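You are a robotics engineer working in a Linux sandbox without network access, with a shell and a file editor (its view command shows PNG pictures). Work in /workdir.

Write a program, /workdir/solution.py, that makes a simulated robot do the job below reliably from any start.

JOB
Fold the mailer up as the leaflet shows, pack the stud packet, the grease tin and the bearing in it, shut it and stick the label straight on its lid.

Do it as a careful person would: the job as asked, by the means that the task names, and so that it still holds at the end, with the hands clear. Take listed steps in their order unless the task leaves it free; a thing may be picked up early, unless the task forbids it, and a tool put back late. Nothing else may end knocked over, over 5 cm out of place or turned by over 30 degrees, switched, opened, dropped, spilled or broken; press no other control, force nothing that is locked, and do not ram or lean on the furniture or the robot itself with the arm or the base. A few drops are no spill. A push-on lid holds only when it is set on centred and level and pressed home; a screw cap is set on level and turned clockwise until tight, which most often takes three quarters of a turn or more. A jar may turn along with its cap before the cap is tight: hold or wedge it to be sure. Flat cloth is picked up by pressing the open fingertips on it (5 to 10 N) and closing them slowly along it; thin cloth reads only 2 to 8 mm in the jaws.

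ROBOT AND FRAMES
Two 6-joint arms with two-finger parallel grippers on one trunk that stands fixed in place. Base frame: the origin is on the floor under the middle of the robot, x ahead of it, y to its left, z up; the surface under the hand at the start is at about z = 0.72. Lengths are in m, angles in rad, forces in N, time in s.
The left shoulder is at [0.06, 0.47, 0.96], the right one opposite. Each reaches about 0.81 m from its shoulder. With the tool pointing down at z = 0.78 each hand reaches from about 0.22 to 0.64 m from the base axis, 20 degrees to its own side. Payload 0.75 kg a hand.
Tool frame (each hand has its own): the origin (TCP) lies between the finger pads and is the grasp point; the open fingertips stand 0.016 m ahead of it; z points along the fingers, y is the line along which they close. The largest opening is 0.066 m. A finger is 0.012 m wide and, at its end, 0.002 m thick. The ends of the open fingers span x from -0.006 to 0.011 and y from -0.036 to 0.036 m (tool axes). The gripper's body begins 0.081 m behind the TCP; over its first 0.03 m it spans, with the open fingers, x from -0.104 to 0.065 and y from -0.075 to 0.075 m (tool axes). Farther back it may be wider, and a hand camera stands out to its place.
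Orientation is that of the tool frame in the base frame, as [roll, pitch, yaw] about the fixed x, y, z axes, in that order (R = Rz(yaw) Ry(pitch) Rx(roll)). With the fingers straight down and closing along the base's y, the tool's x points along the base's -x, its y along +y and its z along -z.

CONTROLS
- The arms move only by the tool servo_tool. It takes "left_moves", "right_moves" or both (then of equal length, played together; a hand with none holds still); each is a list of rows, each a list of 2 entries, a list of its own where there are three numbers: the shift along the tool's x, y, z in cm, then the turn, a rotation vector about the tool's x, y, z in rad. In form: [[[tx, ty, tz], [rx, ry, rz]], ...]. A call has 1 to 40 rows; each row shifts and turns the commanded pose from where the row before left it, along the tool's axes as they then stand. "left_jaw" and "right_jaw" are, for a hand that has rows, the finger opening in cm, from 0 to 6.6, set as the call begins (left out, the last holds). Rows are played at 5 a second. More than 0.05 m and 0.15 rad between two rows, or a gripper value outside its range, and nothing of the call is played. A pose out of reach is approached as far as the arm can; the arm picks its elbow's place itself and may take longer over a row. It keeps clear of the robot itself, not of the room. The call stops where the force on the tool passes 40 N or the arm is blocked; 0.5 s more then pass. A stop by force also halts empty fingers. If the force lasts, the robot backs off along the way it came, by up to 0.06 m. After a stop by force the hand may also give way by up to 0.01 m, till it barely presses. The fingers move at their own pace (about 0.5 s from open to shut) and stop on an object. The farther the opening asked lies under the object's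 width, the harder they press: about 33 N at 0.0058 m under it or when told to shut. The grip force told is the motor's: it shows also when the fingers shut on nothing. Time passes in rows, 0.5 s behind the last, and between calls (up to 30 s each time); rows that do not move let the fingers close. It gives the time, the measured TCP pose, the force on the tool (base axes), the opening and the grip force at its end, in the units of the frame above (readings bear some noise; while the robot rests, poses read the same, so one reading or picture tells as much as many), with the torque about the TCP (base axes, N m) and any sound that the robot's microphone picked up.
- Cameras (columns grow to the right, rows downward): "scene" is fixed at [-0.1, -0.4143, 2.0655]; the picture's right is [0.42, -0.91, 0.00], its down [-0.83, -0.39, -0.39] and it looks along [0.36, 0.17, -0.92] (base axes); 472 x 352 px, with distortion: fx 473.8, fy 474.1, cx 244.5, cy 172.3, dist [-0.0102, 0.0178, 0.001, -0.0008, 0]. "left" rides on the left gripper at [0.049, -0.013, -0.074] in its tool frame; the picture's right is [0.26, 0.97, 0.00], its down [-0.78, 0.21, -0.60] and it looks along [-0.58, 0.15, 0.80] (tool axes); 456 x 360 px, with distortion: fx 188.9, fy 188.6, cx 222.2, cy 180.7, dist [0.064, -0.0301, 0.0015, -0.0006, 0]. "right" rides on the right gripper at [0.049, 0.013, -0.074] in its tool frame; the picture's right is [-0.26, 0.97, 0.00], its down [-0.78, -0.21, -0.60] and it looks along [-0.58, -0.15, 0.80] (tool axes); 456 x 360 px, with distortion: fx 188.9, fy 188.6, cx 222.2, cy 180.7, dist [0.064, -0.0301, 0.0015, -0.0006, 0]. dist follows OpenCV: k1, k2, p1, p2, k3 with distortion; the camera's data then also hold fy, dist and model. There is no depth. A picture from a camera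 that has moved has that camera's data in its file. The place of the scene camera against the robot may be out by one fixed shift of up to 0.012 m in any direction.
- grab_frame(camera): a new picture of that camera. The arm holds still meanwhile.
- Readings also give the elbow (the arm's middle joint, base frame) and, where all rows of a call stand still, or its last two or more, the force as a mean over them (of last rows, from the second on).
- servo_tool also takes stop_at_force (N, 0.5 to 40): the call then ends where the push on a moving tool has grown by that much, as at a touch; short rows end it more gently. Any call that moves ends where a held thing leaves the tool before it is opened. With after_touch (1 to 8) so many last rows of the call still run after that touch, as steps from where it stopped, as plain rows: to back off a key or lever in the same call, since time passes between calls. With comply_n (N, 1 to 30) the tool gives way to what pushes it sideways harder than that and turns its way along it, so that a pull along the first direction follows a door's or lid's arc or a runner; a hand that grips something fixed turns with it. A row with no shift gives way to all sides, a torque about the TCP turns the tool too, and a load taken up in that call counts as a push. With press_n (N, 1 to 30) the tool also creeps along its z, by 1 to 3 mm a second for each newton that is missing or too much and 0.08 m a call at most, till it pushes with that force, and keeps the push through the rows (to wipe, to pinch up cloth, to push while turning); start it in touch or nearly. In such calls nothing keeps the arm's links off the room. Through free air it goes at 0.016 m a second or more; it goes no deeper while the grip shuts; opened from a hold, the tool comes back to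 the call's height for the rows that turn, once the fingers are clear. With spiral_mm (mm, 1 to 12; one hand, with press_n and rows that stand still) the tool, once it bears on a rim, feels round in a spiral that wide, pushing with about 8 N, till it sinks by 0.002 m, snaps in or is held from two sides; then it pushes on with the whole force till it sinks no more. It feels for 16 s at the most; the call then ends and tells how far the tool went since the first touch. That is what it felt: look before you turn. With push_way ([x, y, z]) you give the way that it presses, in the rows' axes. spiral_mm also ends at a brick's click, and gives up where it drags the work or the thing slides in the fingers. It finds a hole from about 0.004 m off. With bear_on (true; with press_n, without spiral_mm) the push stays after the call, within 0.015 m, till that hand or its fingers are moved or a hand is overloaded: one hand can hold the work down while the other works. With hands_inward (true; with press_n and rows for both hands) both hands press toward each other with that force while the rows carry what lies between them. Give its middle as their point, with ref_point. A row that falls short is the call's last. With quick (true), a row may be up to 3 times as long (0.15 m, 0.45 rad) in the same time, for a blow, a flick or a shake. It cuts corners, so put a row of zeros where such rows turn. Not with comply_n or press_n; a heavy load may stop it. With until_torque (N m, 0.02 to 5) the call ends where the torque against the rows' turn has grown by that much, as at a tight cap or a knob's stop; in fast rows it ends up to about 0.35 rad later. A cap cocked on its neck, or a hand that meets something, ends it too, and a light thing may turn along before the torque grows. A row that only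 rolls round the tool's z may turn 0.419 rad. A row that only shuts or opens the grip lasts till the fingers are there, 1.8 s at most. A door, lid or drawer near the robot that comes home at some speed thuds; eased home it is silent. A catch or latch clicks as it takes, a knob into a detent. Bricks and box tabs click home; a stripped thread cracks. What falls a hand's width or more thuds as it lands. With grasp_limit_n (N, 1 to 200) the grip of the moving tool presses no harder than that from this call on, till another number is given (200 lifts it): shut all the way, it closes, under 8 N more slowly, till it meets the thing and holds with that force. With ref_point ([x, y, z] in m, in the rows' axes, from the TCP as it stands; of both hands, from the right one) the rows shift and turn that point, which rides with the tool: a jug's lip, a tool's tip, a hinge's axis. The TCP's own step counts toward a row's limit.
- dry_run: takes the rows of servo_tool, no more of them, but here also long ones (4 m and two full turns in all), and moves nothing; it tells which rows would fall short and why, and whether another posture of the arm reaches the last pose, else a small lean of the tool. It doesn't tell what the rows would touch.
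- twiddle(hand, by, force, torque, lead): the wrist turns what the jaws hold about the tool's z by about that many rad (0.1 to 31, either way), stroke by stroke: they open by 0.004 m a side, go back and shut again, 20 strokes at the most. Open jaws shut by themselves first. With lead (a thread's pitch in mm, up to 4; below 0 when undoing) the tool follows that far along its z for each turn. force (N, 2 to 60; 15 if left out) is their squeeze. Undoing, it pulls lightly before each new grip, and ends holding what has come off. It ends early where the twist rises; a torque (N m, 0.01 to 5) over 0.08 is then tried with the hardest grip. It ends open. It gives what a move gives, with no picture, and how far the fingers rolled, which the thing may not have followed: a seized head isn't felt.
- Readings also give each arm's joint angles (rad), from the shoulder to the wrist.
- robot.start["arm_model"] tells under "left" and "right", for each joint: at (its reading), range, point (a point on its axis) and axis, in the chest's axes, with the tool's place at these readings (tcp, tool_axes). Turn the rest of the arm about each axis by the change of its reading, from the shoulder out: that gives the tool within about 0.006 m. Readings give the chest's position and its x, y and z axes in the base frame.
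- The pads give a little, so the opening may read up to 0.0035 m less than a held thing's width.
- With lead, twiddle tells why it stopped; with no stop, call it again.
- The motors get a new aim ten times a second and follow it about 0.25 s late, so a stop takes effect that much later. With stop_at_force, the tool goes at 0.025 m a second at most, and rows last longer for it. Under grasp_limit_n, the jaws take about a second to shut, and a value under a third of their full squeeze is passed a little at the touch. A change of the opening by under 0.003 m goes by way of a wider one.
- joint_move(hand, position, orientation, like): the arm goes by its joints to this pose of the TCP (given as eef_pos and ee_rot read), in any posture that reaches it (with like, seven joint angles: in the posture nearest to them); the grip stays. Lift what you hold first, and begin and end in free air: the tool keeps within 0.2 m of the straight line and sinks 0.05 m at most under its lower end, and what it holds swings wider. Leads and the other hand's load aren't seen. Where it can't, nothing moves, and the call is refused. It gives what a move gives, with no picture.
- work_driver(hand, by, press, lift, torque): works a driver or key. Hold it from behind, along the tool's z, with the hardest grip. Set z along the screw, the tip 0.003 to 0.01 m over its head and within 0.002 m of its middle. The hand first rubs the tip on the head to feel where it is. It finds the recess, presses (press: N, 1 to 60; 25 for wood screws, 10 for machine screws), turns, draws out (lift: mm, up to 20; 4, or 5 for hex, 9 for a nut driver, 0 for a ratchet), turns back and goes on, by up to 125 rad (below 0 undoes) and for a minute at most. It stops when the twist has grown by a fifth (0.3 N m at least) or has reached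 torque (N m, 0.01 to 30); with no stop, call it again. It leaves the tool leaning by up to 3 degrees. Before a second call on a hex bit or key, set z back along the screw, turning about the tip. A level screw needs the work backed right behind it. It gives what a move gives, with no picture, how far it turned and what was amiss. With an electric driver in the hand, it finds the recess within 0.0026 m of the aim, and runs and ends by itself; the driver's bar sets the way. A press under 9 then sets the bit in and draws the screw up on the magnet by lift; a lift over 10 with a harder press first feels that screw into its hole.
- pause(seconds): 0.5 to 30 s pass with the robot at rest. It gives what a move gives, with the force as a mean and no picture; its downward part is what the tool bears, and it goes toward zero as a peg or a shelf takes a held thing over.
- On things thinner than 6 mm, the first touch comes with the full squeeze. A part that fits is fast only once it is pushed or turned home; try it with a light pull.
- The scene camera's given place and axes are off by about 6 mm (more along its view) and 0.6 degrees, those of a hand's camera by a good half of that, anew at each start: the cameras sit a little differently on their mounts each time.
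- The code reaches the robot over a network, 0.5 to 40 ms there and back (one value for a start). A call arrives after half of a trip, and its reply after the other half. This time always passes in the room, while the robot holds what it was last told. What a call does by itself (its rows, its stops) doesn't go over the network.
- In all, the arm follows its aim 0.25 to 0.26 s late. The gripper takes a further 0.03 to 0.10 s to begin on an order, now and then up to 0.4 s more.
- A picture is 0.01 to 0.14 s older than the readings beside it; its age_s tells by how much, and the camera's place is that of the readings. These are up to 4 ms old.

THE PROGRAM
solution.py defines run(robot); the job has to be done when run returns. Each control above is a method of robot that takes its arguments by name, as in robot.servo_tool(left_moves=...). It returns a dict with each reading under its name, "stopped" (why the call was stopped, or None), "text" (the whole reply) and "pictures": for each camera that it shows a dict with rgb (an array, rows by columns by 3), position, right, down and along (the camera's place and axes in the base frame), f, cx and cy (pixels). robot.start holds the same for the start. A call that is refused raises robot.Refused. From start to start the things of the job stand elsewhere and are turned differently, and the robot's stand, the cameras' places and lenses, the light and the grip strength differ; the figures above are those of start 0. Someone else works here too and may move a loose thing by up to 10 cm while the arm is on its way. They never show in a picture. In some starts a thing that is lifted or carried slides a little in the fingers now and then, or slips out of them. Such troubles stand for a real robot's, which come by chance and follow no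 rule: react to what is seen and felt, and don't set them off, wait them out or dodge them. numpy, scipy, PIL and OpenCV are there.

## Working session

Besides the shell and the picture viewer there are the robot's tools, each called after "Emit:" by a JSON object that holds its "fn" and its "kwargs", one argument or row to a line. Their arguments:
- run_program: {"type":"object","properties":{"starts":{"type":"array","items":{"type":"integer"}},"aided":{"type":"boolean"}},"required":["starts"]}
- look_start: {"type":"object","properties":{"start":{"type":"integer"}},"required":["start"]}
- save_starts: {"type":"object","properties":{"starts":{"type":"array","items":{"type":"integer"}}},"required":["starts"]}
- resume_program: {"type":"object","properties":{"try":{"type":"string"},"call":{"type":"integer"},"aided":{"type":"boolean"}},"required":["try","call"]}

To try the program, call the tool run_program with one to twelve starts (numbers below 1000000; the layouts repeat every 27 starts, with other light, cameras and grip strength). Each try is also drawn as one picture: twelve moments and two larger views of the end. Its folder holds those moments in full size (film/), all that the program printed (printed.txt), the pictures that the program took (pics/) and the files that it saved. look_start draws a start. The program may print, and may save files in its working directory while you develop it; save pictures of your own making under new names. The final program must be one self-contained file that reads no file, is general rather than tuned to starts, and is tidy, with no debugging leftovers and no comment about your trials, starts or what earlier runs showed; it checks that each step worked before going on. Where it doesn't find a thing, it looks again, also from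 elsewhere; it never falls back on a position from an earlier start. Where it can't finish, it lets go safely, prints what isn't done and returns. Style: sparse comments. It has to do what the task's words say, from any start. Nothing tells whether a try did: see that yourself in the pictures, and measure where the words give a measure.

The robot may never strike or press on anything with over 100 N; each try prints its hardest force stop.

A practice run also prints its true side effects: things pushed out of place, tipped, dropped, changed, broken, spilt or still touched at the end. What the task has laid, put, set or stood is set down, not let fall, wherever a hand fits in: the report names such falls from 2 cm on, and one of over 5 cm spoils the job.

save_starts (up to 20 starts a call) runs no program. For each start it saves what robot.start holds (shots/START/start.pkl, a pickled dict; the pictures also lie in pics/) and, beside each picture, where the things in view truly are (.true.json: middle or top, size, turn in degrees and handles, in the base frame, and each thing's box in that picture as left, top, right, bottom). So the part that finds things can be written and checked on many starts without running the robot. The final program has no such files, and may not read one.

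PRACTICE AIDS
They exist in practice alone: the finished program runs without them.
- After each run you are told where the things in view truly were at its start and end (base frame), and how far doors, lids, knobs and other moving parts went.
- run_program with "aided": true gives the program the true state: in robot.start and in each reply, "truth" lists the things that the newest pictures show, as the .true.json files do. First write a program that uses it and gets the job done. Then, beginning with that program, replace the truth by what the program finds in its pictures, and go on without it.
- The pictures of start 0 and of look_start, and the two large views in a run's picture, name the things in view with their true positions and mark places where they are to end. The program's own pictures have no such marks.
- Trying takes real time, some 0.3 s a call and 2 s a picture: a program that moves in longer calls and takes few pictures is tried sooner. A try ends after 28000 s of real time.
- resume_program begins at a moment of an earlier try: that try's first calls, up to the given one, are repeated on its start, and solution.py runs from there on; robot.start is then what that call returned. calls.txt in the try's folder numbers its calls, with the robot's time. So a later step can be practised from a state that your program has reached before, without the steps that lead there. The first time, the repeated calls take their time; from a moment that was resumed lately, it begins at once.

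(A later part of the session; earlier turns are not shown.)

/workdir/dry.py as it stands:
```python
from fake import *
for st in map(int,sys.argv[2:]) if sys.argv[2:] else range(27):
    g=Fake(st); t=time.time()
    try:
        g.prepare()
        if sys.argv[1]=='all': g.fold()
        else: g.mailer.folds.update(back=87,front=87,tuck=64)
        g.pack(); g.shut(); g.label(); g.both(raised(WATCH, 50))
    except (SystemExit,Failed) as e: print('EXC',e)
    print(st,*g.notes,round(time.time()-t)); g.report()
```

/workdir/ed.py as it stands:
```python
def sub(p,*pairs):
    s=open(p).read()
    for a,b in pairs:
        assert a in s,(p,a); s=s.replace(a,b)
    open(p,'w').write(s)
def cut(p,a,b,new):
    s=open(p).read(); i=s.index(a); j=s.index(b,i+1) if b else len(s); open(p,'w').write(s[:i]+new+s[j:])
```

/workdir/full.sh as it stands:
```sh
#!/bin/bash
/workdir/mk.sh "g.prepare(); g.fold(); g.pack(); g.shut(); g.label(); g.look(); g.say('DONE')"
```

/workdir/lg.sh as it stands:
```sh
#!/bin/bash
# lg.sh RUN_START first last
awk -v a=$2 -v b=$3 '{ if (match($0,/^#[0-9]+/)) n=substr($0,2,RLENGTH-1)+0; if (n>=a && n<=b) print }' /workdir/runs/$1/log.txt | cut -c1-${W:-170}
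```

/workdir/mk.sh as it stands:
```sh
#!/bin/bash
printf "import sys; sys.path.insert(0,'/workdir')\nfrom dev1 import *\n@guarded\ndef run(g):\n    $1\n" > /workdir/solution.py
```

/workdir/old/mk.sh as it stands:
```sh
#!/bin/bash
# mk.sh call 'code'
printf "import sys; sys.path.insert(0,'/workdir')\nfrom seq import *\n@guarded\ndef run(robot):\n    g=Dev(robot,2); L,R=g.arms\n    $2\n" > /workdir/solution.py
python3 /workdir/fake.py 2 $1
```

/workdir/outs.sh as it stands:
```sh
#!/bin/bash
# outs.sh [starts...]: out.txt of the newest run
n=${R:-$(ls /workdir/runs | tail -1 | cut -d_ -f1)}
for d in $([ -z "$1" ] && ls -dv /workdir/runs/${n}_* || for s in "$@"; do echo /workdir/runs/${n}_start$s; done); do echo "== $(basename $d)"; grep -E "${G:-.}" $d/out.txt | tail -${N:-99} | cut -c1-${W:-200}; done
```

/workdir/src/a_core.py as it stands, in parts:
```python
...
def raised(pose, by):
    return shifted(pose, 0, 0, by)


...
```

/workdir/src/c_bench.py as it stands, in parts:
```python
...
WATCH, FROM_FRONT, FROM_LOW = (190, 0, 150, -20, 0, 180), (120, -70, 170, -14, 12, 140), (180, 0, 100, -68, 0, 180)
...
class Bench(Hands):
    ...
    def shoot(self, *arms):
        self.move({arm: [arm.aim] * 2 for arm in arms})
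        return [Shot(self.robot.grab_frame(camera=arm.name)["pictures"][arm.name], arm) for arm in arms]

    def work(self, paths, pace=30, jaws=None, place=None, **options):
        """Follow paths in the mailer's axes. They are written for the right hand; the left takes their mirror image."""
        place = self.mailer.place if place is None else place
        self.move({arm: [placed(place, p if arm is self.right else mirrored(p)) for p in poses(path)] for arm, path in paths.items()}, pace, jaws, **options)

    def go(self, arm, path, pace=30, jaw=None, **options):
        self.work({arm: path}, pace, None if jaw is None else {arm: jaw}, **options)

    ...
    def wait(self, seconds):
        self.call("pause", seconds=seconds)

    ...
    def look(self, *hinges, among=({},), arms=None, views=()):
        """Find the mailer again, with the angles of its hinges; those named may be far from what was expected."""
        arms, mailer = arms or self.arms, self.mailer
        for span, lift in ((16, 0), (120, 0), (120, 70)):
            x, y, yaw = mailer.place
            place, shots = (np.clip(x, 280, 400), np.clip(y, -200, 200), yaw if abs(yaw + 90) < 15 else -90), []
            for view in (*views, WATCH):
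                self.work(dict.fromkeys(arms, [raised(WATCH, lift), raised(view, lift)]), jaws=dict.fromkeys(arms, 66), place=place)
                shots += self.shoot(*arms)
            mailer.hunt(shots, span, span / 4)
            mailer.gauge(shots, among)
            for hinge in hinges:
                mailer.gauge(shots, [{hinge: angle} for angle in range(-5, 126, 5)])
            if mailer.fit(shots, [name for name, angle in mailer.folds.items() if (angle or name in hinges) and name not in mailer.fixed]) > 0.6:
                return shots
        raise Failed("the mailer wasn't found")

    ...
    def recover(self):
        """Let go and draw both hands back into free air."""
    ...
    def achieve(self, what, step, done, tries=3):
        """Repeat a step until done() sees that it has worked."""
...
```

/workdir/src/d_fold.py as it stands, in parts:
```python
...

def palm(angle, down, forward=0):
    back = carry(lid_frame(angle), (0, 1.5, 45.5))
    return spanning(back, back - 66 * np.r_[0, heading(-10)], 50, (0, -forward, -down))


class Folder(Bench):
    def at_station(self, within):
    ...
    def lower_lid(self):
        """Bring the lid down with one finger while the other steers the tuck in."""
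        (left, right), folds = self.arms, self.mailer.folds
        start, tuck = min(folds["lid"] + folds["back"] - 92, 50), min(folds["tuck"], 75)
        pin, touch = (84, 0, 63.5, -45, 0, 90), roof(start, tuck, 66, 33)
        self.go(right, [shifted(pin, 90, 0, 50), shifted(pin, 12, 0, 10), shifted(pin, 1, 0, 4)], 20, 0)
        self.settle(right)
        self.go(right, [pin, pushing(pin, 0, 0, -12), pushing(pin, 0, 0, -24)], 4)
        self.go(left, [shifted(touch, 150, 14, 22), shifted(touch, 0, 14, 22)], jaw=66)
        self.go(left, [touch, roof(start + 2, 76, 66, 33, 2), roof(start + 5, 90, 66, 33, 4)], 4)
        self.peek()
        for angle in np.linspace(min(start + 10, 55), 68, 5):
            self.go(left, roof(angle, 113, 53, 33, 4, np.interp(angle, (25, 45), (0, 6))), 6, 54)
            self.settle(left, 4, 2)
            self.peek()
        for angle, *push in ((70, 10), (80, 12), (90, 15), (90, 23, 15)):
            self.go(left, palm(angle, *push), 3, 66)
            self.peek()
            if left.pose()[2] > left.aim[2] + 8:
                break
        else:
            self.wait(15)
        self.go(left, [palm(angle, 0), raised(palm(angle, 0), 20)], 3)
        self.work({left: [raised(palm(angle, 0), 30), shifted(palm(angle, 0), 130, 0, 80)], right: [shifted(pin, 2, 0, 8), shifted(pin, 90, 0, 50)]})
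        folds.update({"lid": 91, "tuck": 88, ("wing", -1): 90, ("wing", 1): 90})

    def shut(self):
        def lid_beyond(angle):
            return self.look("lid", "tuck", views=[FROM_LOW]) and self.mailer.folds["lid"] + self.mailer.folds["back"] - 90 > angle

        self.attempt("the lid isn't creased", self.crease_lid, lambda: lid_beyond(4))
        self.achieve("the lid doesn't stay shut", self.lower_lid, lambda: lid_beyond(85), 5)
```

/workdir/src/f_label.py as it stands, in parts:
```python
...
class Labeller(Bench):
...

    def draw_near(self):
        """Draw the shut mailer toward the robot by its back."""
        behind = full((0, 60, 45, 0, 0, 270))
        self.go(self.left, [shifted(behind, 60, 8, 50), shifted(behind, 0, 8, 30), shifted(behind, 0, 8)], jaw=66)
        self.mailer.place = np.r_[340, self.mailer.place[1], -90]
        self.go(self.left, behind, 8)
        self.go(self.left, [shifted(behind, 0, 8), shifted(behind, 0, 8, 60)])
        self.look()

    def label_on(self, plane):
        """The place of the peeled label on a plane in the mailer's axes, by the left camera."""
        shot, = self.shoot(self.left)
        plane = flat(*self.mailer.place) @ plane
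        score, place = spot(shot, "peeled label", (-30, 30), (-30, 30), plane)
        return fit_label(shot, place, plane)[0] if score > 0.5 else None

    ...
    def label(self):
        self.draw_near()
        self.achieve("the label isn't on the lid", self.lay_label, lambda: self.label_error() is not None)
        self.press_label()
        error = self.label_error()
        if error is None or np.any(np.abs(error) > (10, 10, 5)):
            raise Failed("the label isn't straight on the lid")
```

Emit:
{"fn": "resume_program", "kwargs": {
  "try": "082_start11",
  "call": 622,
  "aided": true
}}

```text
start 11: the program ran to its end; ended at 1160 s after 44 calls; force stops 0; side effects: none; picture: runs/083_start11/film.png
truly, at the start (base frame, m): mailer middle [0.298, -0.155, 0.721], turned -79.0 degrees; stud packet middle [0.469, 0.091, 0.728], turned -17.0 degrees; mailer inside top [0.302, -0.154, 0.723], turned -79.0 degrees; grease tin middle [0.242, 0.089, 0.728], turned 3.0 degrees; bearing middle [0.426, 0.19, 0.728], turned -135.0 degrees; label middle [0.31, -0.472, 0.795], turned -117.0 degrees; mailer right wall top middle [0.326, -0.305, 0.721], turned to -0.0 degrees (shut 90.0, open 0.0); mailer right inner wall middle [0.332, -0.337, 0.721], turned to -0.0 degrees (shut 90.0, open 0.0); mailer right outer wall middle [0.32, -0.272, 0.721], turned to -0.0 degrees (shut 90.0, open 0.0); mailer right back ear middle [0.397, -0.245, 0.721], turned to 0.0 degrees (shut 90.0, open 0.0); mailer right front ear middle [0.239, -0.275, 0.721], turned to -0.0 degrees (shut 90.0, open 0.0); mailer right lid wing middle [0.476, -0.222, 0.721], turned to 0.0 degrees (shut 90.0, open 0.0); label feeder middle [0.35, -0.493, 0.757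], turned -117.0 degrees; mailer back wall middle [0.379, -0.139, 0.721], turned to -0.0 degrees (shut 90.0, open 0.0); leaflet middle [0.564, -0.476, 0.863], turned -80.0 degrees; mailer front wall middle [0.218, -0.17, 0.721], turned to 0.0 degrees (shut 90.0, open 0.0)
truly, at the end (base frame, m): label middle [0.31, -0.472, 0.795], turned -117.0 degrees; mailer right wall top middle [0.344, -0.016, 0.782], turned to 91.8 degrees (shut 90.0, open 0.0); mailer left wall top middle [0.341, 0.154, 0.783], turned to 88.1 degrees (shut 90.0, open 0.0); mailer right outer wall middle [0.344, -0.02, 0.752], turned to 89.5 degrees (shut 90.0, open 0.0); mailer left outer wall middle [0.341, 0.158, 0.752], turned to 89.5 degrees (shut 90.0, open 0.0); mailer right inner wall middle [0.344, -0.012, 0.753], turned to 87.6 degrees (shut 90.0, open 0.0); mailer right lid wing middle [0.348, -0.006, 0.758], turned to 94.8 degrees (shut 90.0, open 0.0); mailer left inner wall middle [0.341, 0.15, 0.753], turned to 91.2 degrees (shut 90.0, open 0.0); mailer left lid wing middle [0.345, 0.144, 0.758], turned to 94.8 degrees (shut 90.0, open 0.0); mailer left front ear middle [0.31, 0.154, 0.752], turned to 89.4 degrees (shut 90.0, open 0.0); mailer lid middle [0.346, 0.069, 0.78], turned to 94.1 degrees (shut 90.0, open 0.0); mailer tuck flap middle [0.295, 0.068, 0.751], turned to 85.0 degrees (shut 90.0, open 0.0); mailer front wall middle [0.289, 0.068, 0.752], turned to 85.8 degrees (shut 90.0, open 0.0); mailer back wall middle [0.395, 0.07, 0.752], turned to 88.4 degrees (shut 90.0, open 0.0); spacer bush middle [0.358, 0.5, 0.731], turned -90.0 degrees; punch plate middle [0.258, 0.51, 0.746], turned -90.0 degrees
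truly, parts that move: mailer right wall top turns from 90 (shut) to 0 (open) degrees: -0 at the start, -0.5 to 98.5 on the way, 91.8 at the end; mailer right inner wall turns from 90 (shut) to 0 (open) degrees: -0 at the start, -0 to 107.4 on the way, 87.6 at the end; mailer right outer wall turns from 90 (shut) to 0 (open) degrees: -0 at the start, -2 to 90.5 on the way, 89.5 at the end; mailer right back ear turns from 90 (shut) to 0 (open) degrees: 0 at the start, -4.1 to 156.4 on the way, 89.4 at the end; mailer right front ear turns from 90 (shut) to 0 (open) degrees: -0 at the start, -11.6 to 172 on the way, 89.4 at the end; mailer right lid wing turns from 90 (shut) to 0 (open) degrees: 0 at the start, -4.2 to 172 on the way, 94.8 at the end; mailer back wall turns from 90 (shut) to 0 (open) degrees: -0 at the start, -0 to 91.3 on the way, 88.4 at the end; mailer front wall turns from 90 (shut) to 0 (open) degrees: 0 at the start, 0 to 140.5 on the way, 85.8 at the end
```

```bash
cd /workdir; ./outs.sh; W=190 ./lg.sh 083_start11 640 999 | grep -E "bw=| l=|fw=|tf=|24 73" | sed -E 's/ (gr|be|st)\([^)]*\)(t[0-9]+)?//g; s/ M\(-?[01] -?[01] -?[01]\)//; s/ R\(.*F\([^)]*\)//' | cut -c1-130
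```

```text
== 083_start11
look#659 t1147 (0.96) (381 66 -90) e(0 0 -1) l 90? tf 90?
look#666 t1160 (0.97) (340 64 -89) e(1 0 0)
EXC KeyError('label') [('run', 5), ('label', 120), ('achieve', 172), ('lay_label', 87), ('peel', 56), ('measure_label', 29)]
#641 L(8 -21 89) e(-6 6 -3) F(-2 -2 5) l=73 rfe=91 tf=98 
#643 L(8 -23 81) e(-6 0 -10) F(0 0 4) l=94 tf=85 
#645 L(8 -24 73) e(-4 0 -2) F(-1 -2 15) 
#647 L(8 -24 73) e(12 -33 -4) F(1 0 23) o65 lfe=89 
#660 L(0 68 45) e(1 2 2) F(1 1 1) bw=88 
```

```bash
cd /workdir; python3 - <<'E'
from ed import *
sub('src/d_fold.py',('def palm(angle, down, forward=0):','def palm(angle, force):'),('50, (0, -forward, -down))\n\n\nclass','50, (0, 0, -force))\n\n\nclass'),
('''        for angle, *push in ((70, 10), (80, 12), (90, 15), (90, 23, 15)):
            self.go(left, palm(angle, *push), 3, 66)''','''        for angle, force in ((70, 10), (80, 12), (90, 15), (90, 25)):
            self.go(left, palm(angle, force), 3, 66)'''),
('''    def shut(self):
''','''    def square_up(self):
        """Press the shut mailer's front and back upright between the hands and draw it toward the robot."""
        def clamp(*path):
            return {arm: [(u, -arm.side * v, z, -45, 0, 180, 0, arm.side * force, 0) for u, v, z, force in path] for arm in self.arms}

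        self.work(clamp((90, 60, 110, 0), (10, 78, 80, 0), (0, 76, 48, 0)), 20, dict.fromkeys(self.arms, 0))
        self.work(clamp((0, 63, 48, 0), (0, 63, 48, 3), (0, 63, 48, 6), (0, 63, 48, 9)), 4)
        self.wait(8)
        self.mailer.place[0] = 340
        self.work(clamp((0, 63, 48, 9), (0, 63, 48, 4), (0, 63, 48, 0), (0, 76, 48, 0)), 8)
        self.work(clamp((10, 78, 80, 0), (90, 60, 110, 0)))

    def shut(self):
'''),('''lid_beyond(85), 5)
''','''lid_beyond(85), 5)
        self.achieve("the lid has come open", self.square_up, lambda: lid_beyond(85), 1)
'''))
cut('src/f_label.py','    def draw_near','    def label_on','')
sub('src/f_label.py',('        self.draw_near()\n',''))
E
python3 dry.py no 9 | grep -v "^('p"; ./mk.sh "g.load('082_start11',663); g.square_up(); g.look('lid','tuck',views=[FROM_LOW]); g.find_label(); g.label(); g.look(); g.say('DONE')"
```

```text
9 bel(12 -3) >(376 -60) grl(0 -60) >(320 -146) stl(0 -101) >(256 -142) grl(-15 -116) bel(-8 -150) stl(-8 -142) L(-30 50 0) 13
('shut/crease_lid', 'left') (99 27 48 48 86 -7 53 -8 83 195 10)
('shut/lower_lid', 'left') (92 54 56 24 19 -17 68 -11 56 194 19)
('shut/square_up', 'left') (135 124 101 33 64 -6 79 4 69 194 21)
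('shut/square_up', 'right') (11 211 231 22 44 -12 104 4 69 62 32)
time 412.3 calls 166 pics 48
```

Emit:
{"fn": "resume_program", "kwargs": {
  "try": "082_start11",
  "call": 663,
  "aided": true
}}

```text
start 11: the program ran to its end; ended at 1280 s after 72 calls; force stops 0; side effects: none; picture: runs/084_start11/film.png
truly, at the start (base frame, m): mailer middle [0.298, -0.155, 0.721], turned -79.0 degrees; stud packet middle [0.469, 0.091, 0.728], turned -17.0 degrees; mailer inside top [0.302, -0.154, 0.723], turned -79.0 degrees; grease tin middle [0.242, 0.089, 0.728], turned 3.0 degrees; bearing middle [0.426, 0.19, 0.728], turned -135.0 degrees; label middle [0.31, -0.472, 0.795], turned -117.0 degrees; mailer right wall top middle [0.326, -0.305, 0.721], turned to -0.0 degrees (shut 90.0, open 0.0); mailer right inner wall middle [0.332, -0.337, 0.721], turned to -0.0 degrees (shut 90.0, open 0.0); mailer right outer wall middle [0.32, -0.272, 0.721], turned to -0.0 degrees (shut 90.0, open 0.0); mailer right back ear middle [0.397, -0.245, 0.721], turned to 0.0 degrees (shut 90.0, open 0.0); mailer right front ear middle [0.239, -0.275, 0.721], turned to -0.0 degrees (shut 90.0, open 0.0); mailer right lid wing middle [0.476, -0.222, 0.721], turned to 0.0 degrees (shut 90.0, open 0.0); label feeder middle [0.35, -0.493, 0.757], turned -117.0 degrees; mailer back wall middle [0.379, -0.139, 0.721], turned to -0.0 degrees (shut 90.0, open 0.0); leaflet middle [0.564, -0.476, 0.863], turned -80.0 degrees; mailer front wall middle [0.218, -0.17, 0.721], turned to 0.0 degrees (shut 90.0, open 0.0)
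truly, at the end (base frame, m): label middle [0.353, 0.045, 0.782], turned -81.0 degrees; mailer right wall top middle [0.363, -0.019, 0.783], turned to 88.6 degrees (shut 90.0, open 0.0); mailer left wall top middle [0.334, 0.149, 0.783], turned to 87.4 degrees (shut 90.0, open 0.0); mailer right outer wall middle [0.363, -0.022, 0.752], turned to 89.5 degrees (shut 90.0, open 0.0); mailer left outer wall middle [0.334, 0.152, 0.752], turned to 89.5 degrees (shut 90.0, open 0.0); mailer right inner wall middle [0.362, -0.015, 0.753], turned to 90.7 degrees (shut 90.0, open 0.0); mailer right lid wing middle [0.363, -0.009, 0.758], turned to 94.8 degrees (shut 90.0, open 0.0); mailer left inner wall middle [0.335, 0.145, 0.753], turned to 91.9 degrees (shut 90.0, open 0.0); mailer left lid wing middle [0.338, 0.139, 0.758], turned to 94.8 degrees (shut 90.0, open 0.0); mailer lid middle [0.349, 0.065, 0.78], turned to 92.0 degrees (shut 90.0, open 0.0); mailer front wall middle [0.297, 0.057, 0.752], turned to 89.7 degrees (shut 90.0, open 0.0); mailer back wall middle [0.399, 0.074, 0.752], turned to 90.6 degrees (shut 90.0, open 0.0); spacer bush middle [0.358, 0.5, 0.731], turned -90.0 degrees; punch plate middle [0.258, 0.51, 0.746], turned -90.0 degrees; spacer bush middle [0.358, 0.57, 0.731], turned -90.0 degrees; label feeder middle [0.351, -0.492, 0.757], turned -118.0 degrees
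truly, parts that move: mailer right wall top turns from 90 (shut) to 0 (open) degrees: -0 at the start, -0 to 89 on the way, 88.6 at the end; mailer right inner wall turns from 90 (shut) to 0 (open) degrees: -0 at the start, -0 to 90.7 on the way, 90.7 at the end; mailer right outer wall turns from 90 (shut) to 0 (open) degrees: -0 at the start, -0 to 90.4 on the way, 89.5 at the end; mailer right back ear turns from 90 (shut) to 0 (open) degrees: 0 at the start, 0 to 0 on the way, 0 at the end; mailer right front ear turns from 90 (shut) to 0 (open) degrees: -0 at the start, -0 to 90.6 on the way, 89.5 at the end; mailer right lid wing turns from 90 (shut) to 0 (open) degrees: 0 at the start, 0 to 94.8 on the way, 94.8 at the end; mailer back wall turns from 90 (shut) to 0 (open) degrees: -0 at the start, -0 to 90.7 on the way, 90.6 at the end; mailer front wall turns from 90 (shut) to 0 (open) degrees: 0 at the start, 0 to 91.3 on the way, 89.7 at the end
```

```bash
cd /workdir; ./outs.sh; W=190 ./lg.sh 084_start11 664 669;  W=190 ./lg.sh 084_start11 670 999 | grep -E "bw=| l=|fw=|tf=|L\(12 |R\(.. -3. 7" | sed -E 's/ (gr|be|st)\([^)]*\)(t[0-9]+)?//g; s/ M\(-?[01] -?[01] -?[01]\)//' | cut -c1-130
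```

```text
== 084_start11
look#676 t1179 (0.95) (347 61 -81) e(0 0 0) bw 92? l 92/98 tf 88/80
label#698 [-0.4 -0.6 -2.3] la(19 -1 78 -3)t24 [0.786, 0.81]
label#710 [ 1.1  2.1 -1.5] la(21 1 62 -1)t3 [0.78, 0.784]
label#731 [ 0.9  2.1 -1.4] la(21 1 62 -1)t3 [0.78, 0.784]
look#735 t1280 (0.97) (346 61 -81) e(0 0 -1)
DONE
#664 L(0 76 48) e(-1 2 1) F(-2 -4 3) R(0 -76 48) e(0 1 1) F(4 -1 2) M(0 0 1) bw=85 fw=86 lfe=89 llw=95 lwt=88 l=97 rfe=89 riw=90 rlw=95 rwt=89 tf=82 gr(408 38 11 142) be(365 46 11 33) st(380
#665 L(0 63 48) e(-2 2 1) F(1 10 0) R(0 -63 48) e(-1 2 3) F(3 -10 4) M(0 0 3) bw=89 fw=91 liw=92 l=93 tf=86 
#666 M(-1 1 3) 
#667 L(0 76 48) e(-1 1 0) F(-2 -4 1) R(0 -76 48) e(0 0 -2) F(-4 2 -3) M(5 7 9) gr(378 35 11 148) be(334 39 11 39) st(343 94 11 11) 
#668 L(-90 60 110) e(-1 3 0) F(2 4 -2) R(90 -60 110) e(0 1 0) F(-3 3 -2) M(5 7 9) low=90 row=90 
#669 L(-180 0 100) e(-1 2 -1) F(0 -2 2) R(180 0 100) e(0 0 -2) F(-1 1 2) M(5 7 9) 
#700 R(39 -32 70) e(0 1 0) F(2 -3 3) 
#701 L(12 -1 92) e(-1 0 0) F(1 1 2) o48 
#702 L(12 -1 62) e(0 1 2) F(-3 -2 15) o48 
#703 R(39 -32 73) e(0 0 -1) F(-3 4 -4) o8 
#704 R(64 -32 73) e(0 0 -2) F(-3 4 -4) o8 
#706 L(12 -1 77) e(0 -1 -2) F(0 1 -3) o48 
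#722 L(20 -1 76) e(-1 -1 -2) F(1 0 -3) o62 fw=90 
```

```bash
cd /workdir; python3 - <<'E'
from ed import *
cut('src/d_fold.py','        def clamp(*path):','    def shut(self)','''        def clamp(path):
            return {arm: [(u, -arm.side * v, z, -45, 0, 180, 0, arm.side * force, 0) for u, v, z, force in path] for arm in self.arms}

        way, squeeze = [(90, 60, 110, 0), (0, 76, 80, 0), (-14, 74, 48, 0)], [(-14, 63, 48, force) for force in (0, 3, 6, 9)]
        self.work(clamp(way), 20, dict.fromkeys(self.arms, 0))
        self.work(clamp(squeeze), 4)
        self.wait(8)
        self.mailer.place[0] = 345
        self.work(clamp(squeeze[::-1] + way[2:]), 8)
        self.work(clamp(way[1::-1]))

''')
sub('src/c_bench.py',('''            for view in (*views, WATCH):
                self.work(dict.fromkeys(arms, [raised(WATCH, lift), raised(view, lift)]), jaws=dict.fromkeys(arms, 66), place=place)
                shots += self.shoot(*arms)
''','''            try:
                for view in (*views, WATCH):
                    self.work(dict.fromkeys(arms, [raised(WATCH, lift), raised(view, lift)]), jaws=dict.fromkeys(arms, 66), place=place)
                    shots += self.shoot(*arms)
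            except Failed:
                if len(arms) == 1:
                    raise
                self.recover()
                continue
'''))
E
python3 dry.py all 7 | grep -v "^('p"; ./full.sh
```

```text
7 bel(12 -61) >(376 -60) stl(0 -40) >(312 -147) grl(0 -145) >(240 -154) grl(-15 -124) bel(-8 -120) stl(-8 -147) L(-30 50 0) 20
('raise_walls/raise_wall/push_front', 'left') (2 199 92 17 97 -8 109 51 39 237 37)
('raise_walls/raise_wall/carry_back', 'left') (36 57 -11 44 29 -10 92 8 157 297 20)
('fold_ears', 'left') (65 118 -4 30 25 -6 100 29 116 289 33)
('fold_ears/sweep_back_ear', 'right') (54 93 236 30 44 -8 89 8 55 5 16)
('fold_ears/sweep_back_ear', 'left') (53 92 -11 42 31 -8 103 9 54 328 21)
('lock_side/scoop_side', 'left') (108 208 -13 26 59 -8 115 43 73 306 42)
('lock_side/roll_side', 'left') (52 152 6 28 6 -6 107 21 15 310 38)
('lock_side/click_side', 'left') (50 211 83 21 38 -8 99 21 -1 296 34)
('fold_flaps/sweep_wing', 'left') (32 69 29 30 33 -7 91 -3 20 288 28)
('fold_flaps/sweep_wing', 'right') (32 69 194 41 40 -9 48 -1 20 4 7)
('shut/crease_lid', 'left') (104 23 8 51 79 -6 62 -7 83 239 15)
('shut/lower_lid', 'left') (98 50 21 30 13 -16 77 -11 56 236 23)
('shut/square_up', 'left') (143 118 78 35 57 -6 86 0 50 226 24)
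('shut/square_up', 'right') (18 203 176 19 63 -12 86 0 50 77 24)
time 956.1 calls 396 pics 98
```

Emit:
{"fn": "run_program", "kwargs": {
  "starts": [5,25,9,7,6,10,12,15,16,19,22,23],
  "aided": true
}}

```text
start 5: the program ran to its end; ended at 1217 s after 675 calls; force stops 0; side effects: none; picture: runs/085_start5/film.png
truly, at the start (base frame, m): mailer middle [0.392, -0.089, 0.721], turned -123.0 degrees; stud packet middle [0.583, -0.002, 0.728], turned 4.0 degrees; mailer inside top [0.395, -0.092, 0.723], turned -123.0 degrees; grease tin middle [0.401, 0.13, 0.728], turned -134.0 degrees; bearing middle [0.351, 0.267, 0.728], turned -124.0 degrees; label middle [0.344, -0.453, 0.795], turned -81.0 degrees; mailer right lid wing middle [0.476, -0.261, 0.721], turned to 0.0 degrees (shut 90.0, open 0.0); mailer right back ear middle [0.402, -0.223, 0.721], turned to 0.0 degrees (shut 90.0, open 0.0); mailer left front ear middle [0.382, 0.045, 0.721], turned to -0.0 degrees (shut 90.0, open 0.0); label feeder middle [0.389, -0.447, 0.757], turned -81.0 degrees; mailer right wall top middle [0.31, -0.218, 0.721], turned to -0.0 degrees (shut 90.0, open 0.0); mailer right outer wall middle [0.328, -0.19, 0.721], turned to -0.0 degrees (shut 90.0, open 0.0); mailer right inner wall middle [0.292, -0.246, 0.721], turned to -0.0 degrees (shut 90.0, open 0.0); mailer lid middle [0.529, -0.177, 0.721], turned to -0.0 degrees (shut 90.0, open 0.0); mailer back wall middle [0.461, -0.134, 0.721], turned to -0.0 degrees (shut 90.0, open 0.0); mailer front wall middle [0.323, -0.045, 0.721], turned to 0.0 degrees (shut 90.0, open 0.0)
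truly, at the end (base frame, m): label middle [0.353, 0.04, 0.782], turned -88.0 degrees; mailer right wall top middle [0.356, -0.025, 0.783], turned to 86.4 degrees (shut 90.0, open 0.0); mailer left wall top middle [0.346, 0.145, 0.783], turned to 84.8 degrees (shut 90.0, open 0.0); mailer right outer wall middle [0.356, -0.028, 0.752], turned to 89.6 degrees (shut 90.0, open 0.0); mailer left outer wall middle [0.346, 0.149, 0.752], turned to 89.6 degrees (shut 90.0, open 0.0); mailer right inner wall middle [0.355, -0.021, 0.753], turned to 92.9 degrees (shut 90.0, open 0.0); mailer left inner wall middle [0.346, 0.142, 0.753], turned to 94.5 degrees (shut 90.0, open 0.0); mailer right lid wing middle [0.356, -0.015, 0.758], turned to 94.8 degrees (shut 90.0, open 0.0); mailer left lid wing middle [0.348, 0.135, 0.758], turned to 94.9 degrees (shut 90.0, open 0.0); mailer lid middle [0.351, 0.06, 0.78], turned to 91.5 degrees (shut 90.0, open 0.0); staking punch middle [0.443, 0.436, 0.757], turned -90.0 degrees; mailer back wall middle [0.402, 0.063, 0.752], turned to 91.2 degrees (shut 90.0, open 0.0); mailer tuck flap middle [0.302, 0.058, 0.751], turned to 88.0 degrees (shut 90.0, open 0.0); mailer front wall middle [0.298, 0.057, 0.752], turned to 87.3 degrees (shut 90.0, open 0.0); staking punch middle [0.443, 0.482, 0.757], turned -90.0 degrees; spacer bush middle [0.358, 0.5, 0.731], turned -90.0 degrees
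truly, parts that move: mailer right lid wing turns from 90 (shut) to 0 (open) degrees: 0 at the start, -8.3 to 172 on the way, 94.8 at the end; mailer right back ear turns from 90 (shut) to 0 (open) degrees: 0 at the start, -4.9 to 160.1 on the way, 89.5 at the end; mailer left front ear turns from 90 (shut) to 0 (open) degrees: -0 at the start, -17.7 to 172 on the way, 89.4 at the end; mailer right wall top turns from 90 (shut) to 0 (open) degrees: -0 at the start, -0.3 to 97.1 on the way, 86.4 at the end; mailer right outer wall turns from 90 (shut) to 0 (open) degrees: -0 at the start, -4.4 to 90.5 on the way, 89.6 at the end; mailer right inner wall turns from 90 (shut) to 0 (open) degrees: -0 at the start, -0 to 108.5 on the way, 92.9 at the end; mailer lid turns from 90 (shut) to 0 (open) degrees: -0 at the start, -2.5 to 91.5 on the way, 91.5 at the end; mailer back wall turns from 90 (shut) to 0 (open) degrees: -0 at the start, -0 to 91.3 on the way, 91.2 at the end

start 25: the program ran to its end; ended at 1293 s after 713 calls; force stops 0; side effects: none; picture: runs/085_start25/film.png
truly, at the start (base frame, m): mailer middle [0.341, -0.088, 0.721], turned -121.0 degrees; stud packet middle [0.311, 0.148, 0.728], turned -71.0 degrees; mailer inside top [0.344, -0.09, 0.723], turned -121.0 degrees; grease tin middle [0.562, 0.012, 0.728], turned 122.0 degrees; bearing middle [0.427, 0.239, 0.728], turned -169.0 degrees; label middle [0.389, -0.446, 0.795], turned -71.0 degrees; mailer right lid wing middle [0.428, -0.257, 0.721], turned to 0.0 degrees (shut 90.0, open 0.0); label feeder middle [0.432, -0.431, 0.757], turned -71.0 degrees; mailer right back ear middle [0.354, -0.222, 0.721], turned to 0.0 degrees (shut 90.0, open 0.0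); mailer lid middle [0.48, -0.172, 0.721], turned to -0.0 degrees (shut 90.0, open 0.0); mailer tuck flap middle [0.545, -0.212, 0.721], turned to -0.0 degrees (shut 90.0, open 0.0); mailer back wall middle [0.411, -0.131, 0.721], turned to -0.0 degrees (shut 90.0, open 0.0); mailer right outer wall middle [0.279, -0.19, 0.721], turned to -0.0 degrees (shut 90.0, open 0.0); mailer right wall top middle [0.262, -0.219, 0.721], turned to -0.0 degrees (shut 90.0, open 0.0); mailer right inner wall middle [0.245, -0.247, 0.721], turned to -0.0 degrees (shut 90.0, open 0.0); mailer left front ear middle [0.327, 0.046, 0.721], turned to -0.0 degrees (shut 90.0, open 0.0)
truly, at the end (base frame, m): label middle [0.355, 0.033, 0.782], turned -88.0 degrees; mailer right wall top middle [0.356, -0.032, 0.782], turned to 90.6 degrees (shut 90.0, open 0.0); mailer left wall top middle [0.347, 0.139, 0.783], turned to 87.6 degrees (shut 90.0, open 0.0); mailer right outer wall middle [0.356, -0.035, 0.752], turned to 89.5 degrees (shut 90.0, open 0.0); mailer right inner wall middle [0.356, -0.028, 0.753], turned to 88.7 degrees (shut 90.0, open 0.0); mailer left outer wall middle [0.347, 0.142, 0.752], turned to 89.5 degrees (shut 90.0, open 0.0); mailer right lid wing middle [0.357, -0.022, 0.758], turned to 94.9 degrees (shut 90.0, open 0.0); mailer left inner wall middle [0.347, 0.135, 0.753], turned to 91.7 degrees (shut 90.0, open 0.0); mailer left lid wing middle [0.349, 0.129, 0.758], turned to 94.5 degrees (shut 90.0, open 0.0); mailer lid middle [0.352, 0.053, 0.78], turned to 91.4 degrees (shut 90.0, open 0.0); mailer back wall middle [0.402, 0.056, 0.752], turned to 91.2 degrees (shut 90.0, open 0.0); mailer tuck flap middle [0.303, 0.051, 0.751], turned to 88.2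 degrees (shut 90.0, open 0.0); mailer front wall middle [0.3, 0.051, 0.752], turned to 89.1 degrees (shut 90.0, open 0.0); spacer bush middle [0.358, 0.5, 0.731], turned -90.0 degrees; punch plate middle [0.258, 0.51, 0.746], turned -90.0 degrees; label feeder middle [0.431, -0.431, 0.757], turned -71.0 degrees
truly, parts that move: mailer right lid wing turns from 90 (shut) to 0 (open) degrees: 0 at the start, -4.8 to 172 on the way, 94.9 at the end; mailer right back ear turns from 90 (shut) to 0 (open) degrees: 0 at the start, -4.4 to 154.5 on the way, 89.5 at the end; mailer lid turns from 90 (shut) to 0 (open) degrees: -0 at the start, -3 to 91.5 on the way, 91.4 at the end; mailer tuck flap turns from 90 (shut) to 0 (open) degrees: -0 at the start, -0 to 122.6 on the way, 88.2 at the end; mailer back wall turns from 90 (shut) to 0 (open) degrees: -0 at the start, -0.1 to 91.3 on the way, 91.2 at the end; mailer right outer wall turns from 90 (shut) to 0 (open) degrees: -0 at the start, -3.5 to 90.4 on the way, 89.5 at the end; mailer right wall top turns from 90 (shut) to 0 (open) degrees: -0 at the start, -0.7 to 98.3 on the way, 90.6 at the end; mailer right inner wall turns from 90 (shut) to 0 (open) degrees: -0 at the start, -0 to 109.6 on the way, 88.7 at the end

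start 9: the program ran to its end; ended at 304 s after 240 calls; force stops 0; side effects: none; picture: runs/085_start9/film.png
truly, at the start (base frame, m): mailer middle [0.283, -0.18, 0.721], turned -84.0 degrees; stud packet middle [0.425, 0.023, 0.728], turned -99.0 degrees; mailer inside top [0.287, -0.18, 0.723], turned -84.0 degrees; grease tin middle [0.339, 0.132, 0.728], turned 145.0 degrees; bearing middle [0.504, 0.061, 0.728], turned 37.0 degrees; label middle [0.357, -0.501, 0.795], turned -96.0 degrees; label feeder middle [0.402, -0.505, 0.757], turned -96.0 degrees; mailer right back ear middle [0.374, -0.279, 0.721], turned to 0.0 degrees (shut 90.0, open 0.0); mailer right lid wing middle [0.455, -0.263, 0.721], turned to 0.0 degrees (shut 90.0, open 0.0); mailer right inner wall middle [0.302, -0.365, 0.721], turned to -0.0 degrees (shut 90.0, open 0.0); mailer right wall top middle [0.298, -0.332, 0.721], turned to -0.0 degrees (shut 90.0, open 0.0); mailer right outer wall middle [0.295, -0.298, 0.721], turned to -0.0 degrees (shut 90.0, open 0.0); leaflet middle [0.569, -0.597, 0.863], turned -88.0 degrees; mailer lid middle [0.445, -0.164, 0.721], turned to -0.0 degrees (shut 90.0, open 0.0); mailer back wall middle [0.365, -0.172, 0.721], turned to -0.0 degrees (shut 90.0, open 0.0); mailer left inner wall middle [0.265, 0.005, 0.721], turned to -0.0 degrees (shut 90.0, open 0.0)
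truly, at the end (base frame, m): mailer middle [0.283, -0.18, 0.721], turned -84.0 degrees; stud packet middle [0.586, 0.302, 0.728], turned 61.0 degrees; mailer inside top [0.287, -0.18, 0.723], turned -84.0 degrees; grease tin middle [0.401, 0.275, 0.728], turned 138.0 degrees; bearing middle [0.583, 0.38, 0.728], turned -20.0 degrees; label middle [0.357, -0.501, 0.795], turned -96.0 degrees; staking punch middle [0.393, 0.336, 0.757], turned -90.0 degrees; staking punch middle [0.393, 0.382, 0.757], turned -90.0 degrees; staking punch middle [0.393, 0.428, 0.757], turned -90.0 degrees; spacer bush middle [0.308, 0.4, 0.731], turned -90.0 degrees; staking punch middle [0.393, 0.474, 0.757], turned -90.0 degrees; spacer bush middle [0.308, 0.47, 0.731], turned -90.0 degrees; punch plate middle [0.208, 0.41, 0.746], turned -90.0 degrees; mailer right inner wall middle [0.302, -0.365, 0.721], turned to -0.0 degrees (shut 90.0, open 0.0); mailer right wall top middle [0.298, -0.332, 0.721], turned to -0.0 degrees (shut 90.0, open 0.0); label feeder middle [0.402, -0.505, 0.757], turned -96.0 degrees
truly, parts that move: mailer right back ear turns from 90 (shut) to 0 (open) degrees: 0 at the start, 0 to 0 on the way, 0 at the end; mailer right lid wing turns from 90 (shut) to 0 (open) degrees: 0 at the start, 0 to 0 on the way, 0 at the end; mailer right inner wall turns from 90 (shut) to 0 (open) degrees: -0 at the start, -0 to -0 on the way, -0 at the end; mailer right wall top turns from 90 (shut) to 0 (open) degrees: -0 at the start, -0 to -0 on the way, -0 at the end; mailer right outer wall turns from 90 (shut) to 0 (open) degrees: -0 at the start, -0 to -0 on the way, -0 at the end; mailer lid turns from 90 (shut) to 0 (open) degrees: -0 at the start, -0 to -0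 on the way, -0 at the end; mailer back wall turns from 90 (shut) to 0 (open) degrees: -0 at the start, -0 to -0 on the way, -0 at the end; mailer left inner wall turns from 90 (shut) to 0 (open) degrees: -0 at the start, -0 to -0 on the way, -0 at the end

start 7: the program ran to its end; ended at 1210 s after 669 calls; force stops 0; side effects: none; picture: runs/085_start7/film.png
truly, at the start (base frame, m): mailer middle [0.261, -0.042, 0.721], turned -78.0 degrees; stud packet middle [0.451, 0.242, 0.728], turned 135.0 degrees; mailer inside top [0.265, -0.041, 0.723], turned -78.0 degrees; grease tin middle [0.336, 0.195, 0.728], turned -89.0 degrees; bearing middle [0.57, 0.168, 0.728], turned -55.0 degrees; label middle [0.351, -0.337, 0.795], turned -102.0 degrees; mailer right outer wall middle [0.286, -0.158, 0.721], turned to -0.0 degrees (shut 90.0, open 0.0); mailer right back ear middle [0.362, -0.13, 0.721], turned to 0.0 degrees (shut 90.0, open 0.0); mailer right wall top middle [0.293, -0.192, 0.721], turned to -0.0 degrees (shut 90.0, open 0.0); mailer right inner wall middle [0.3, -0.224, 0.721], turned to -0.0 degrees (shut 90.0, open 0.0); mailer left lid wing middle [0.399, 0.089, 0.721], turned to 0.0 degrees (shut 90.0, open 0.0); mailer left back ear middle [0.317, 0.08, 0.721], turned to 0.0 degrees (shut 90.0, open 0.0); mailer back wall middle [0.341, -0.025, 0.721], turned to -0.0 degrees (shut 90.0, open 0.0); mailer left inner wall middle [0.222, 0.14, 0.721], turned to -0.0 degrees (shut 90.0, open 0.0); mailer right front ear middle [0.205, -0.164, 0.721], turned to -0.0 degrees (shut 90.0, open 0.0); mailer right lid wing middle [0.441, -0.105, 0.721], turned to 0.0 degrees (shut 90.0, open 0.0)
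truly, at the end (base frame, m): label middle [0.347, 0.044, 0.782], turned -85.0 degrees; mailer right wall top middle [0.355, -0.02, 0.783], turned to 86.6 degrees (shut 90.0, open 0.0); mailer left wall top middle [0.339, 0.15, 0.783], turned to 86.7 degrees (shut 90.0, open 0.0); mailer right outer wall middle [0.356, -0.023, 0.752], turned to 89.6 degrees (shut 90.0, open 0.0); mailer left outer wall middle [0.338, 0.153, 0.752], turned to 89.6 degrees (shut 90.0, open 0.0); mailer right inner wall middle [0.355, -0.016, 0.753], turned to 92.7 degrees (shut 90.0, open 0.0); mailer right lid wing middle [0.356, -0.01, 0.758], turned to 94.8 degrees (shut 90.0, open 0.0); mailer left inner wall middle [0.339, 0.146, 0.753], turned to 92.6 degrees (shut 90.0, open 0.0); mailer left lid wing middle [0.341, 0.14, 0.758], turned to 93.5 degrees (shut 90.0, open 0.0); mailer lid middle [0.347, 0.065, 0.78], turned to 91.4 degrees (shut 90.0, open 0.0); mailer front wall middle [0.295, 0.06, 0.752], turned to 87.8 degrees (shut 90.0, open 0.0); mailer back wall middle [0.398, 0.07, 0.752], turned to 91.2 degrees (shut 90.0, open 0.0); label feeder middle [0.395, -0.346, 0.757], turned -103.0 degrees; spacer bush middle [0.308, 0.55, 0.731], turned -90.0 degrees; punch plate middle [0.208, 0.56, 0.746], turned -90.0 degrees; spacer bush middle [0.308, 0.62, 0.731], turned -90.0 degrees
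truly, parts that move: mailer right outer wall turns from 90 (shut) to 0 (open) degrees: -0 at the start, -4.1 to 90.5 on the way, 89.6 at the end; mailer right back ear turns from 90 (shut) to 0 (open) degrees: 0 at the start, -3.7 to 151.9 on the way, 89.5 at the end; mailer right wall top turns from 90 (shut) to 0 (open) degrees: -0 at the start, -0.5 to 97.8 on the way, 86.6 at the end; mailer right inner wall turns from 90 (shut) to 0 (open) degrees: -0 at the start, -0 to 104.4 on the way, 92.7 at the end; mailer left lid wing turns from 90 (shut) to 0 (open) degrees: 0 at the start, -16.9 to 172 on the way, 93.5 at the end; mailer left back ear turns from 90 (shut) to 0 (open) degrees: 0 at the start, -3.7 to 160.1 on the way, 89.5 at the end; mailer back wall turns from 90 (shut) to 0 (open) degrees: -0 at the start, -0.1 to 91.3 on the way, 91.2 at the end; mailer left inner wall turns from 90 (shut) to 0 (open) degrees: -0 at the start, -0 to 111.2 on the way, 92.6 at the end

start 6: the program ran to its end; ended at 331 s after 228 calls; force stops 0; side effects: none; picture: runs/085_start6/film.png
truly, at the start (base frame, m): mailer middle [0.312, -0.102, 0.721], turned -86.0 degrees; stud packet middle [0.523, 0.162, 0.728], turned -160.0 degrees; mailer inside top [0.316, -0.101, 0.723], turned -86.0 degrees; grease tin middle [0.499, 0.242, 0.728], turned 135.0 degrees; bearing middle [0.362, 0.25, 0.728], turned -27.0 degrees; label middle [0.251, -0.509, 0.795], turned -72.0 degrees; mailer right outer wall middle [0.321, -0.22, 0.721], turned to -0.0 degrees (shut 90.0, open 0.0); mailer right back ear middle [0.401, -0.203, 0.721], turned to 0.0 degrees (shut 90.0, open 0.0); mailer right wall top middle [0.324, -0.254, 0.721], turned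 to -0.0 degrees (shut 90.0, open 0.0); mailer right inner wall middle [0.327, -0.287, 0.721], turned to -0.0 degrees (shut 90.0, open 0.0); mailer right front ear middle [0.24, -0.215, 0.721], turned to -0.0 degrees (shut 90.0, open 0.0); mailer back wall middle [0.394, -0.095, 0.721], turned to -0.0 degrees (shut 90.0, open 0.0); mailer right lid wing middle [0.482, -0.188, 0.721], turned to 0.0 degrees (shut 90.0, open 0.0); mailer left inner wall middle [0.298, 0.083, 0.721], turned to -0.0 degrees (shut 90.0, open 0.0); mailer left wall top middle [0.3, 0.051, 0.721], turned to -0.0 degrees (shut 90.0, open 0.0); mailer front wall middle [0.231, -0.108, 0.721], turned to 0.0 degrees (shut 90.0, open 0.0)
truly, at the end (base frame, m): mailer middle [0.374, -0.016, 0.722], turned -90.0 degrees; stud packet middle [0.588, 0.336, 0.728], turned -145.0 degrees; mailer inside top [0.378, -0.016, 0.723], turned -90.0 degrees; grease tin middle [0.586, 0.398, 0.728], turned -14.0 degrees; bearing middle [0.587, 0.27, 0.728], turned -11.0 degrees; label middle [0.251, -0.509, 0.795], turned -72.0 degrees; mailer right inner wall middle [0.375, -0.202, 0.722], turned to 0.0 degrees (shut 90.0, open 0.0); mailer right wall top middle [0.375, -0.169, 0.722], turned to 0.1 degrees (shut 90.0, open 0.0); mailer left inner wall middle [0.373, 0.17, 0.722], turned to -0.0 degrees (shut 90.0, open 0.0); mailer right outer wall middle [0.375, -0.135, 0.722], turned to -0.0 degrees (shut 90.0, open 0.0); mailer left wall top middle [0.373, 0.137, 0.722], turned to -0.1 degrees (shut 90.0, open 0.0); mailer left outer wall middle [0.373, 0.103, 0.722], turned to 0.1 degrees (shut 90.0, open 0.0); mailer right back ear middle [0.455, -0.123, 0.722], turned to 0.4 degrees (shut 90.0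, open 0.0); mailer right front ear middle [0.295, -0.124, 0.728], turned to 0.0 degrees (shut 90.0, open 0.0); mailer left front ear middle [0.293, 0.091, 0.728], turned to 0.0 degrees (shut 90.0, open 0.0); mailer left back ear middle [0.454, 0.092, 0.722], turned to 0.4 degrees (shut 90.0, open 0.0)
truly, parts that move: mailer right outer wall turns from 90 (shut) to 0 (open) degrees: -0 at the start, -0 to 0.1 on the way, -0 at the end; mailer right back ear turns from 90 (shut) to 0 (open) degrees: 0 at the start, 0 to 0.4 on the way, 0.4 at the end; mailer right wall top turns from 90 (shut) to 0 (open) degrees: -0 at the start, -0 to 0.1 on the way, 0.1 at the end; mailer right inner wall turns from 90 (shut) to 0 (open) degrees: -0 at the start, -0 to -0 on the way, 0 at the end; mailer right front ear turns from 90 (shut) to 0 (open) degrees: -0 at the start, -0 to -0 on the way, 0 at the end; mailer back wall turns from 90 (shut) to 0 (open) degrees: -0 at the start, -0 to 0.1 on the way, 0 at the end; mailer right lid wing turns from 90 (shut) to 0 (open) degrees: 0 at the start, 0 to 0.2 on the way, 0.2 at the end; mailer left inner wall turns from 90 (shut) to 0 (open) degrees: -0 at the start, -0 to 0.1 on the way, -0 at the end

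start 10: the program ran to its end; ended at 1185 s after 658 calls; force stops 0; side effects: none; picture: runs/085_start10/film.png
truly, at the start (base frame, m): mailer middle [0.312, -0.095, 0.721], turned -87.0 degrees; stud packet middle [0.451, 0.245, 0.728], turned -46.0 degrees; mailer inside top [0.316, -0.095, 0.723], turned -87.0 degrees; grease tin middle [0.33, 0.248, 0.728], turned 109.0 degrees; bearing middle [0.421, 0.145, 0.728], turned 69.0 degrees; label middle [0.326, -0.479, 0.795], turned -84.0 degrees; mailer left inner wall middle [0.303, 0.09, 0.721], turned to -0.0 degrees (shut 90.0, open 0.0); mailer left wall top middle [0.305, 0.057, 0.721], turned to -0.0 degrees (shut 90.0, open 0.0); mailer left outer wall middle [0.306, 0.023, 0.721], turned to -0.0 degrees (shut 90.0, open 0.0); mailer left back ear middle [0.387, 0.016, 0.721], turned to 0.0 degrees (shut 90.0, open 0.0); mailer back wall middle [0.394, -0.091, 0.721], turned to -0.0 degrees (shut 90.0, open 0.0); mailer right outer wall middle [0.318, -0.214, 0.721], turned to -0.0 degrees (shut 90.0, open 0.0); mailer right back ear middle [0.398, -0.199, 0.721], turned to 0.0 degrees (shut 90.0, open 0.0); mailer front wall middle [0.231, -0.099, 0.721], turned to 0.0 degrees (shut 90.0, open 0.0); mailer left front ear middle [0.227, 0.008, 0.721], turned to -0.0 degrees (shut 90.0, open 0.0); mailer right wall top middle [0.32, -0.248, 0.721], turned to -0.0 degrees (shut 90.0, open 0.0)
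truly, at the end (base frame, m): mailer middle [0.347, 0.055, 0.721], turned -87.0 degrees; label middle [0.351, 0.034, 0.782], turned -88.0 degrees; mailer left wall top middle [0.344, 0.14, 0.783], turned to 88.6 degrees (shut 90.0, open 0.0); mailer right wall top middle [0.351, -0.03, 0.782], turned to 94.3 degrees (shut 90.0, open 0.0); mailer left outer wall middle [0.344, 0.144, 0.752], turned to 89.5 degrees (shut 90.0, open 0.0); mailer right outer wall middle [0.351, -0.033, 0.752], turned to 89.6 degrees (shut 90.0, open 0.0); mailer left inner wall middle [0.344, 0.137, 0.753], turned to 90.8 degrees (shut 90.0, open 0.0); mailer left lid wing middle [0.345, 0.131, 0.758], turned to 94.0 degrees (shut 90.0, open 0.0); mailer right inner wall middle [0.351, -0.026, 0.752], turned to 85.0 degrees (shut 90.0, open 0.0); mailer right lid wing middle [0.352, -0.02, 0.758], turned to 94.7 degrees (shut 90.0, open 0.0); mailer lid middle [0.348, 0.055, 0.78], turned to 91.4 degrees (shut 90.0, open 0.0); mailer back wall middle [0.398, 0.057, 0.752], turned to 91.3 degrees (shut 90.0, open 0.0); mailer tuck flap middle [0.299, 0.053, 0.751], turned to 88.1 degrees (shut 90.0, open 0.0); mailer front wall middle [0.294, 0.053, 0.752], turned to 86.4 degrees (shut 90.0, open 0.0); spacer bush middle [0.358, 0.5, 0.731], turned -90.0 degrees; punch plate middle [0.258, 0.51, 0.746], turned -90.0 degrees
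truly, parts that move: mailer left inner wall turns from 90 (shut) to 0 (open) degrees: -0 at the start, -0 to 111.6 on the way, 90.8 at the end; mailer left wall top turns from 90 (shut) to 0 (open) degrees: -0 at the start, -0.9 to 91.5 on the way, 88.6 at the end; mailer left outer wall turns from 90 (shut) to 0 (open) degrees: -0 at the start, -0.1 to 90.6 on the way, 89.5 at the end; mailer left back ear turns from 90 (shut) to 0 (open) degrees: 0 at the start, -4.6 to 162.3 on the way, 89.5 at the end; mailer back wall turns from 90 (shut) to 0 (open) degrees: -0 at the start, -0 to 91.3 on the way, 91.3 at the end; mailer right outer wall turns from 90 (shut) to 0 (open) degrees: -0 at the start, -3.6 to 90.5 on the way, 89.6 at the end; mailer right back ear turns from 90 (shut) to 0 (open) degrees: 0 at the start, -4.6 to 154.8 on the way, 89.5 at the end; mailer front wall turns from 90 (shut) to 0 (open) degrees: 0 at the start, 0 to 140.9 on the way, 86.4 at the end

start 12: the program ran to its end; ended at 1218 s after 681 calls; force stops 0; side effects: none; picture: runs/085_start12/film.png
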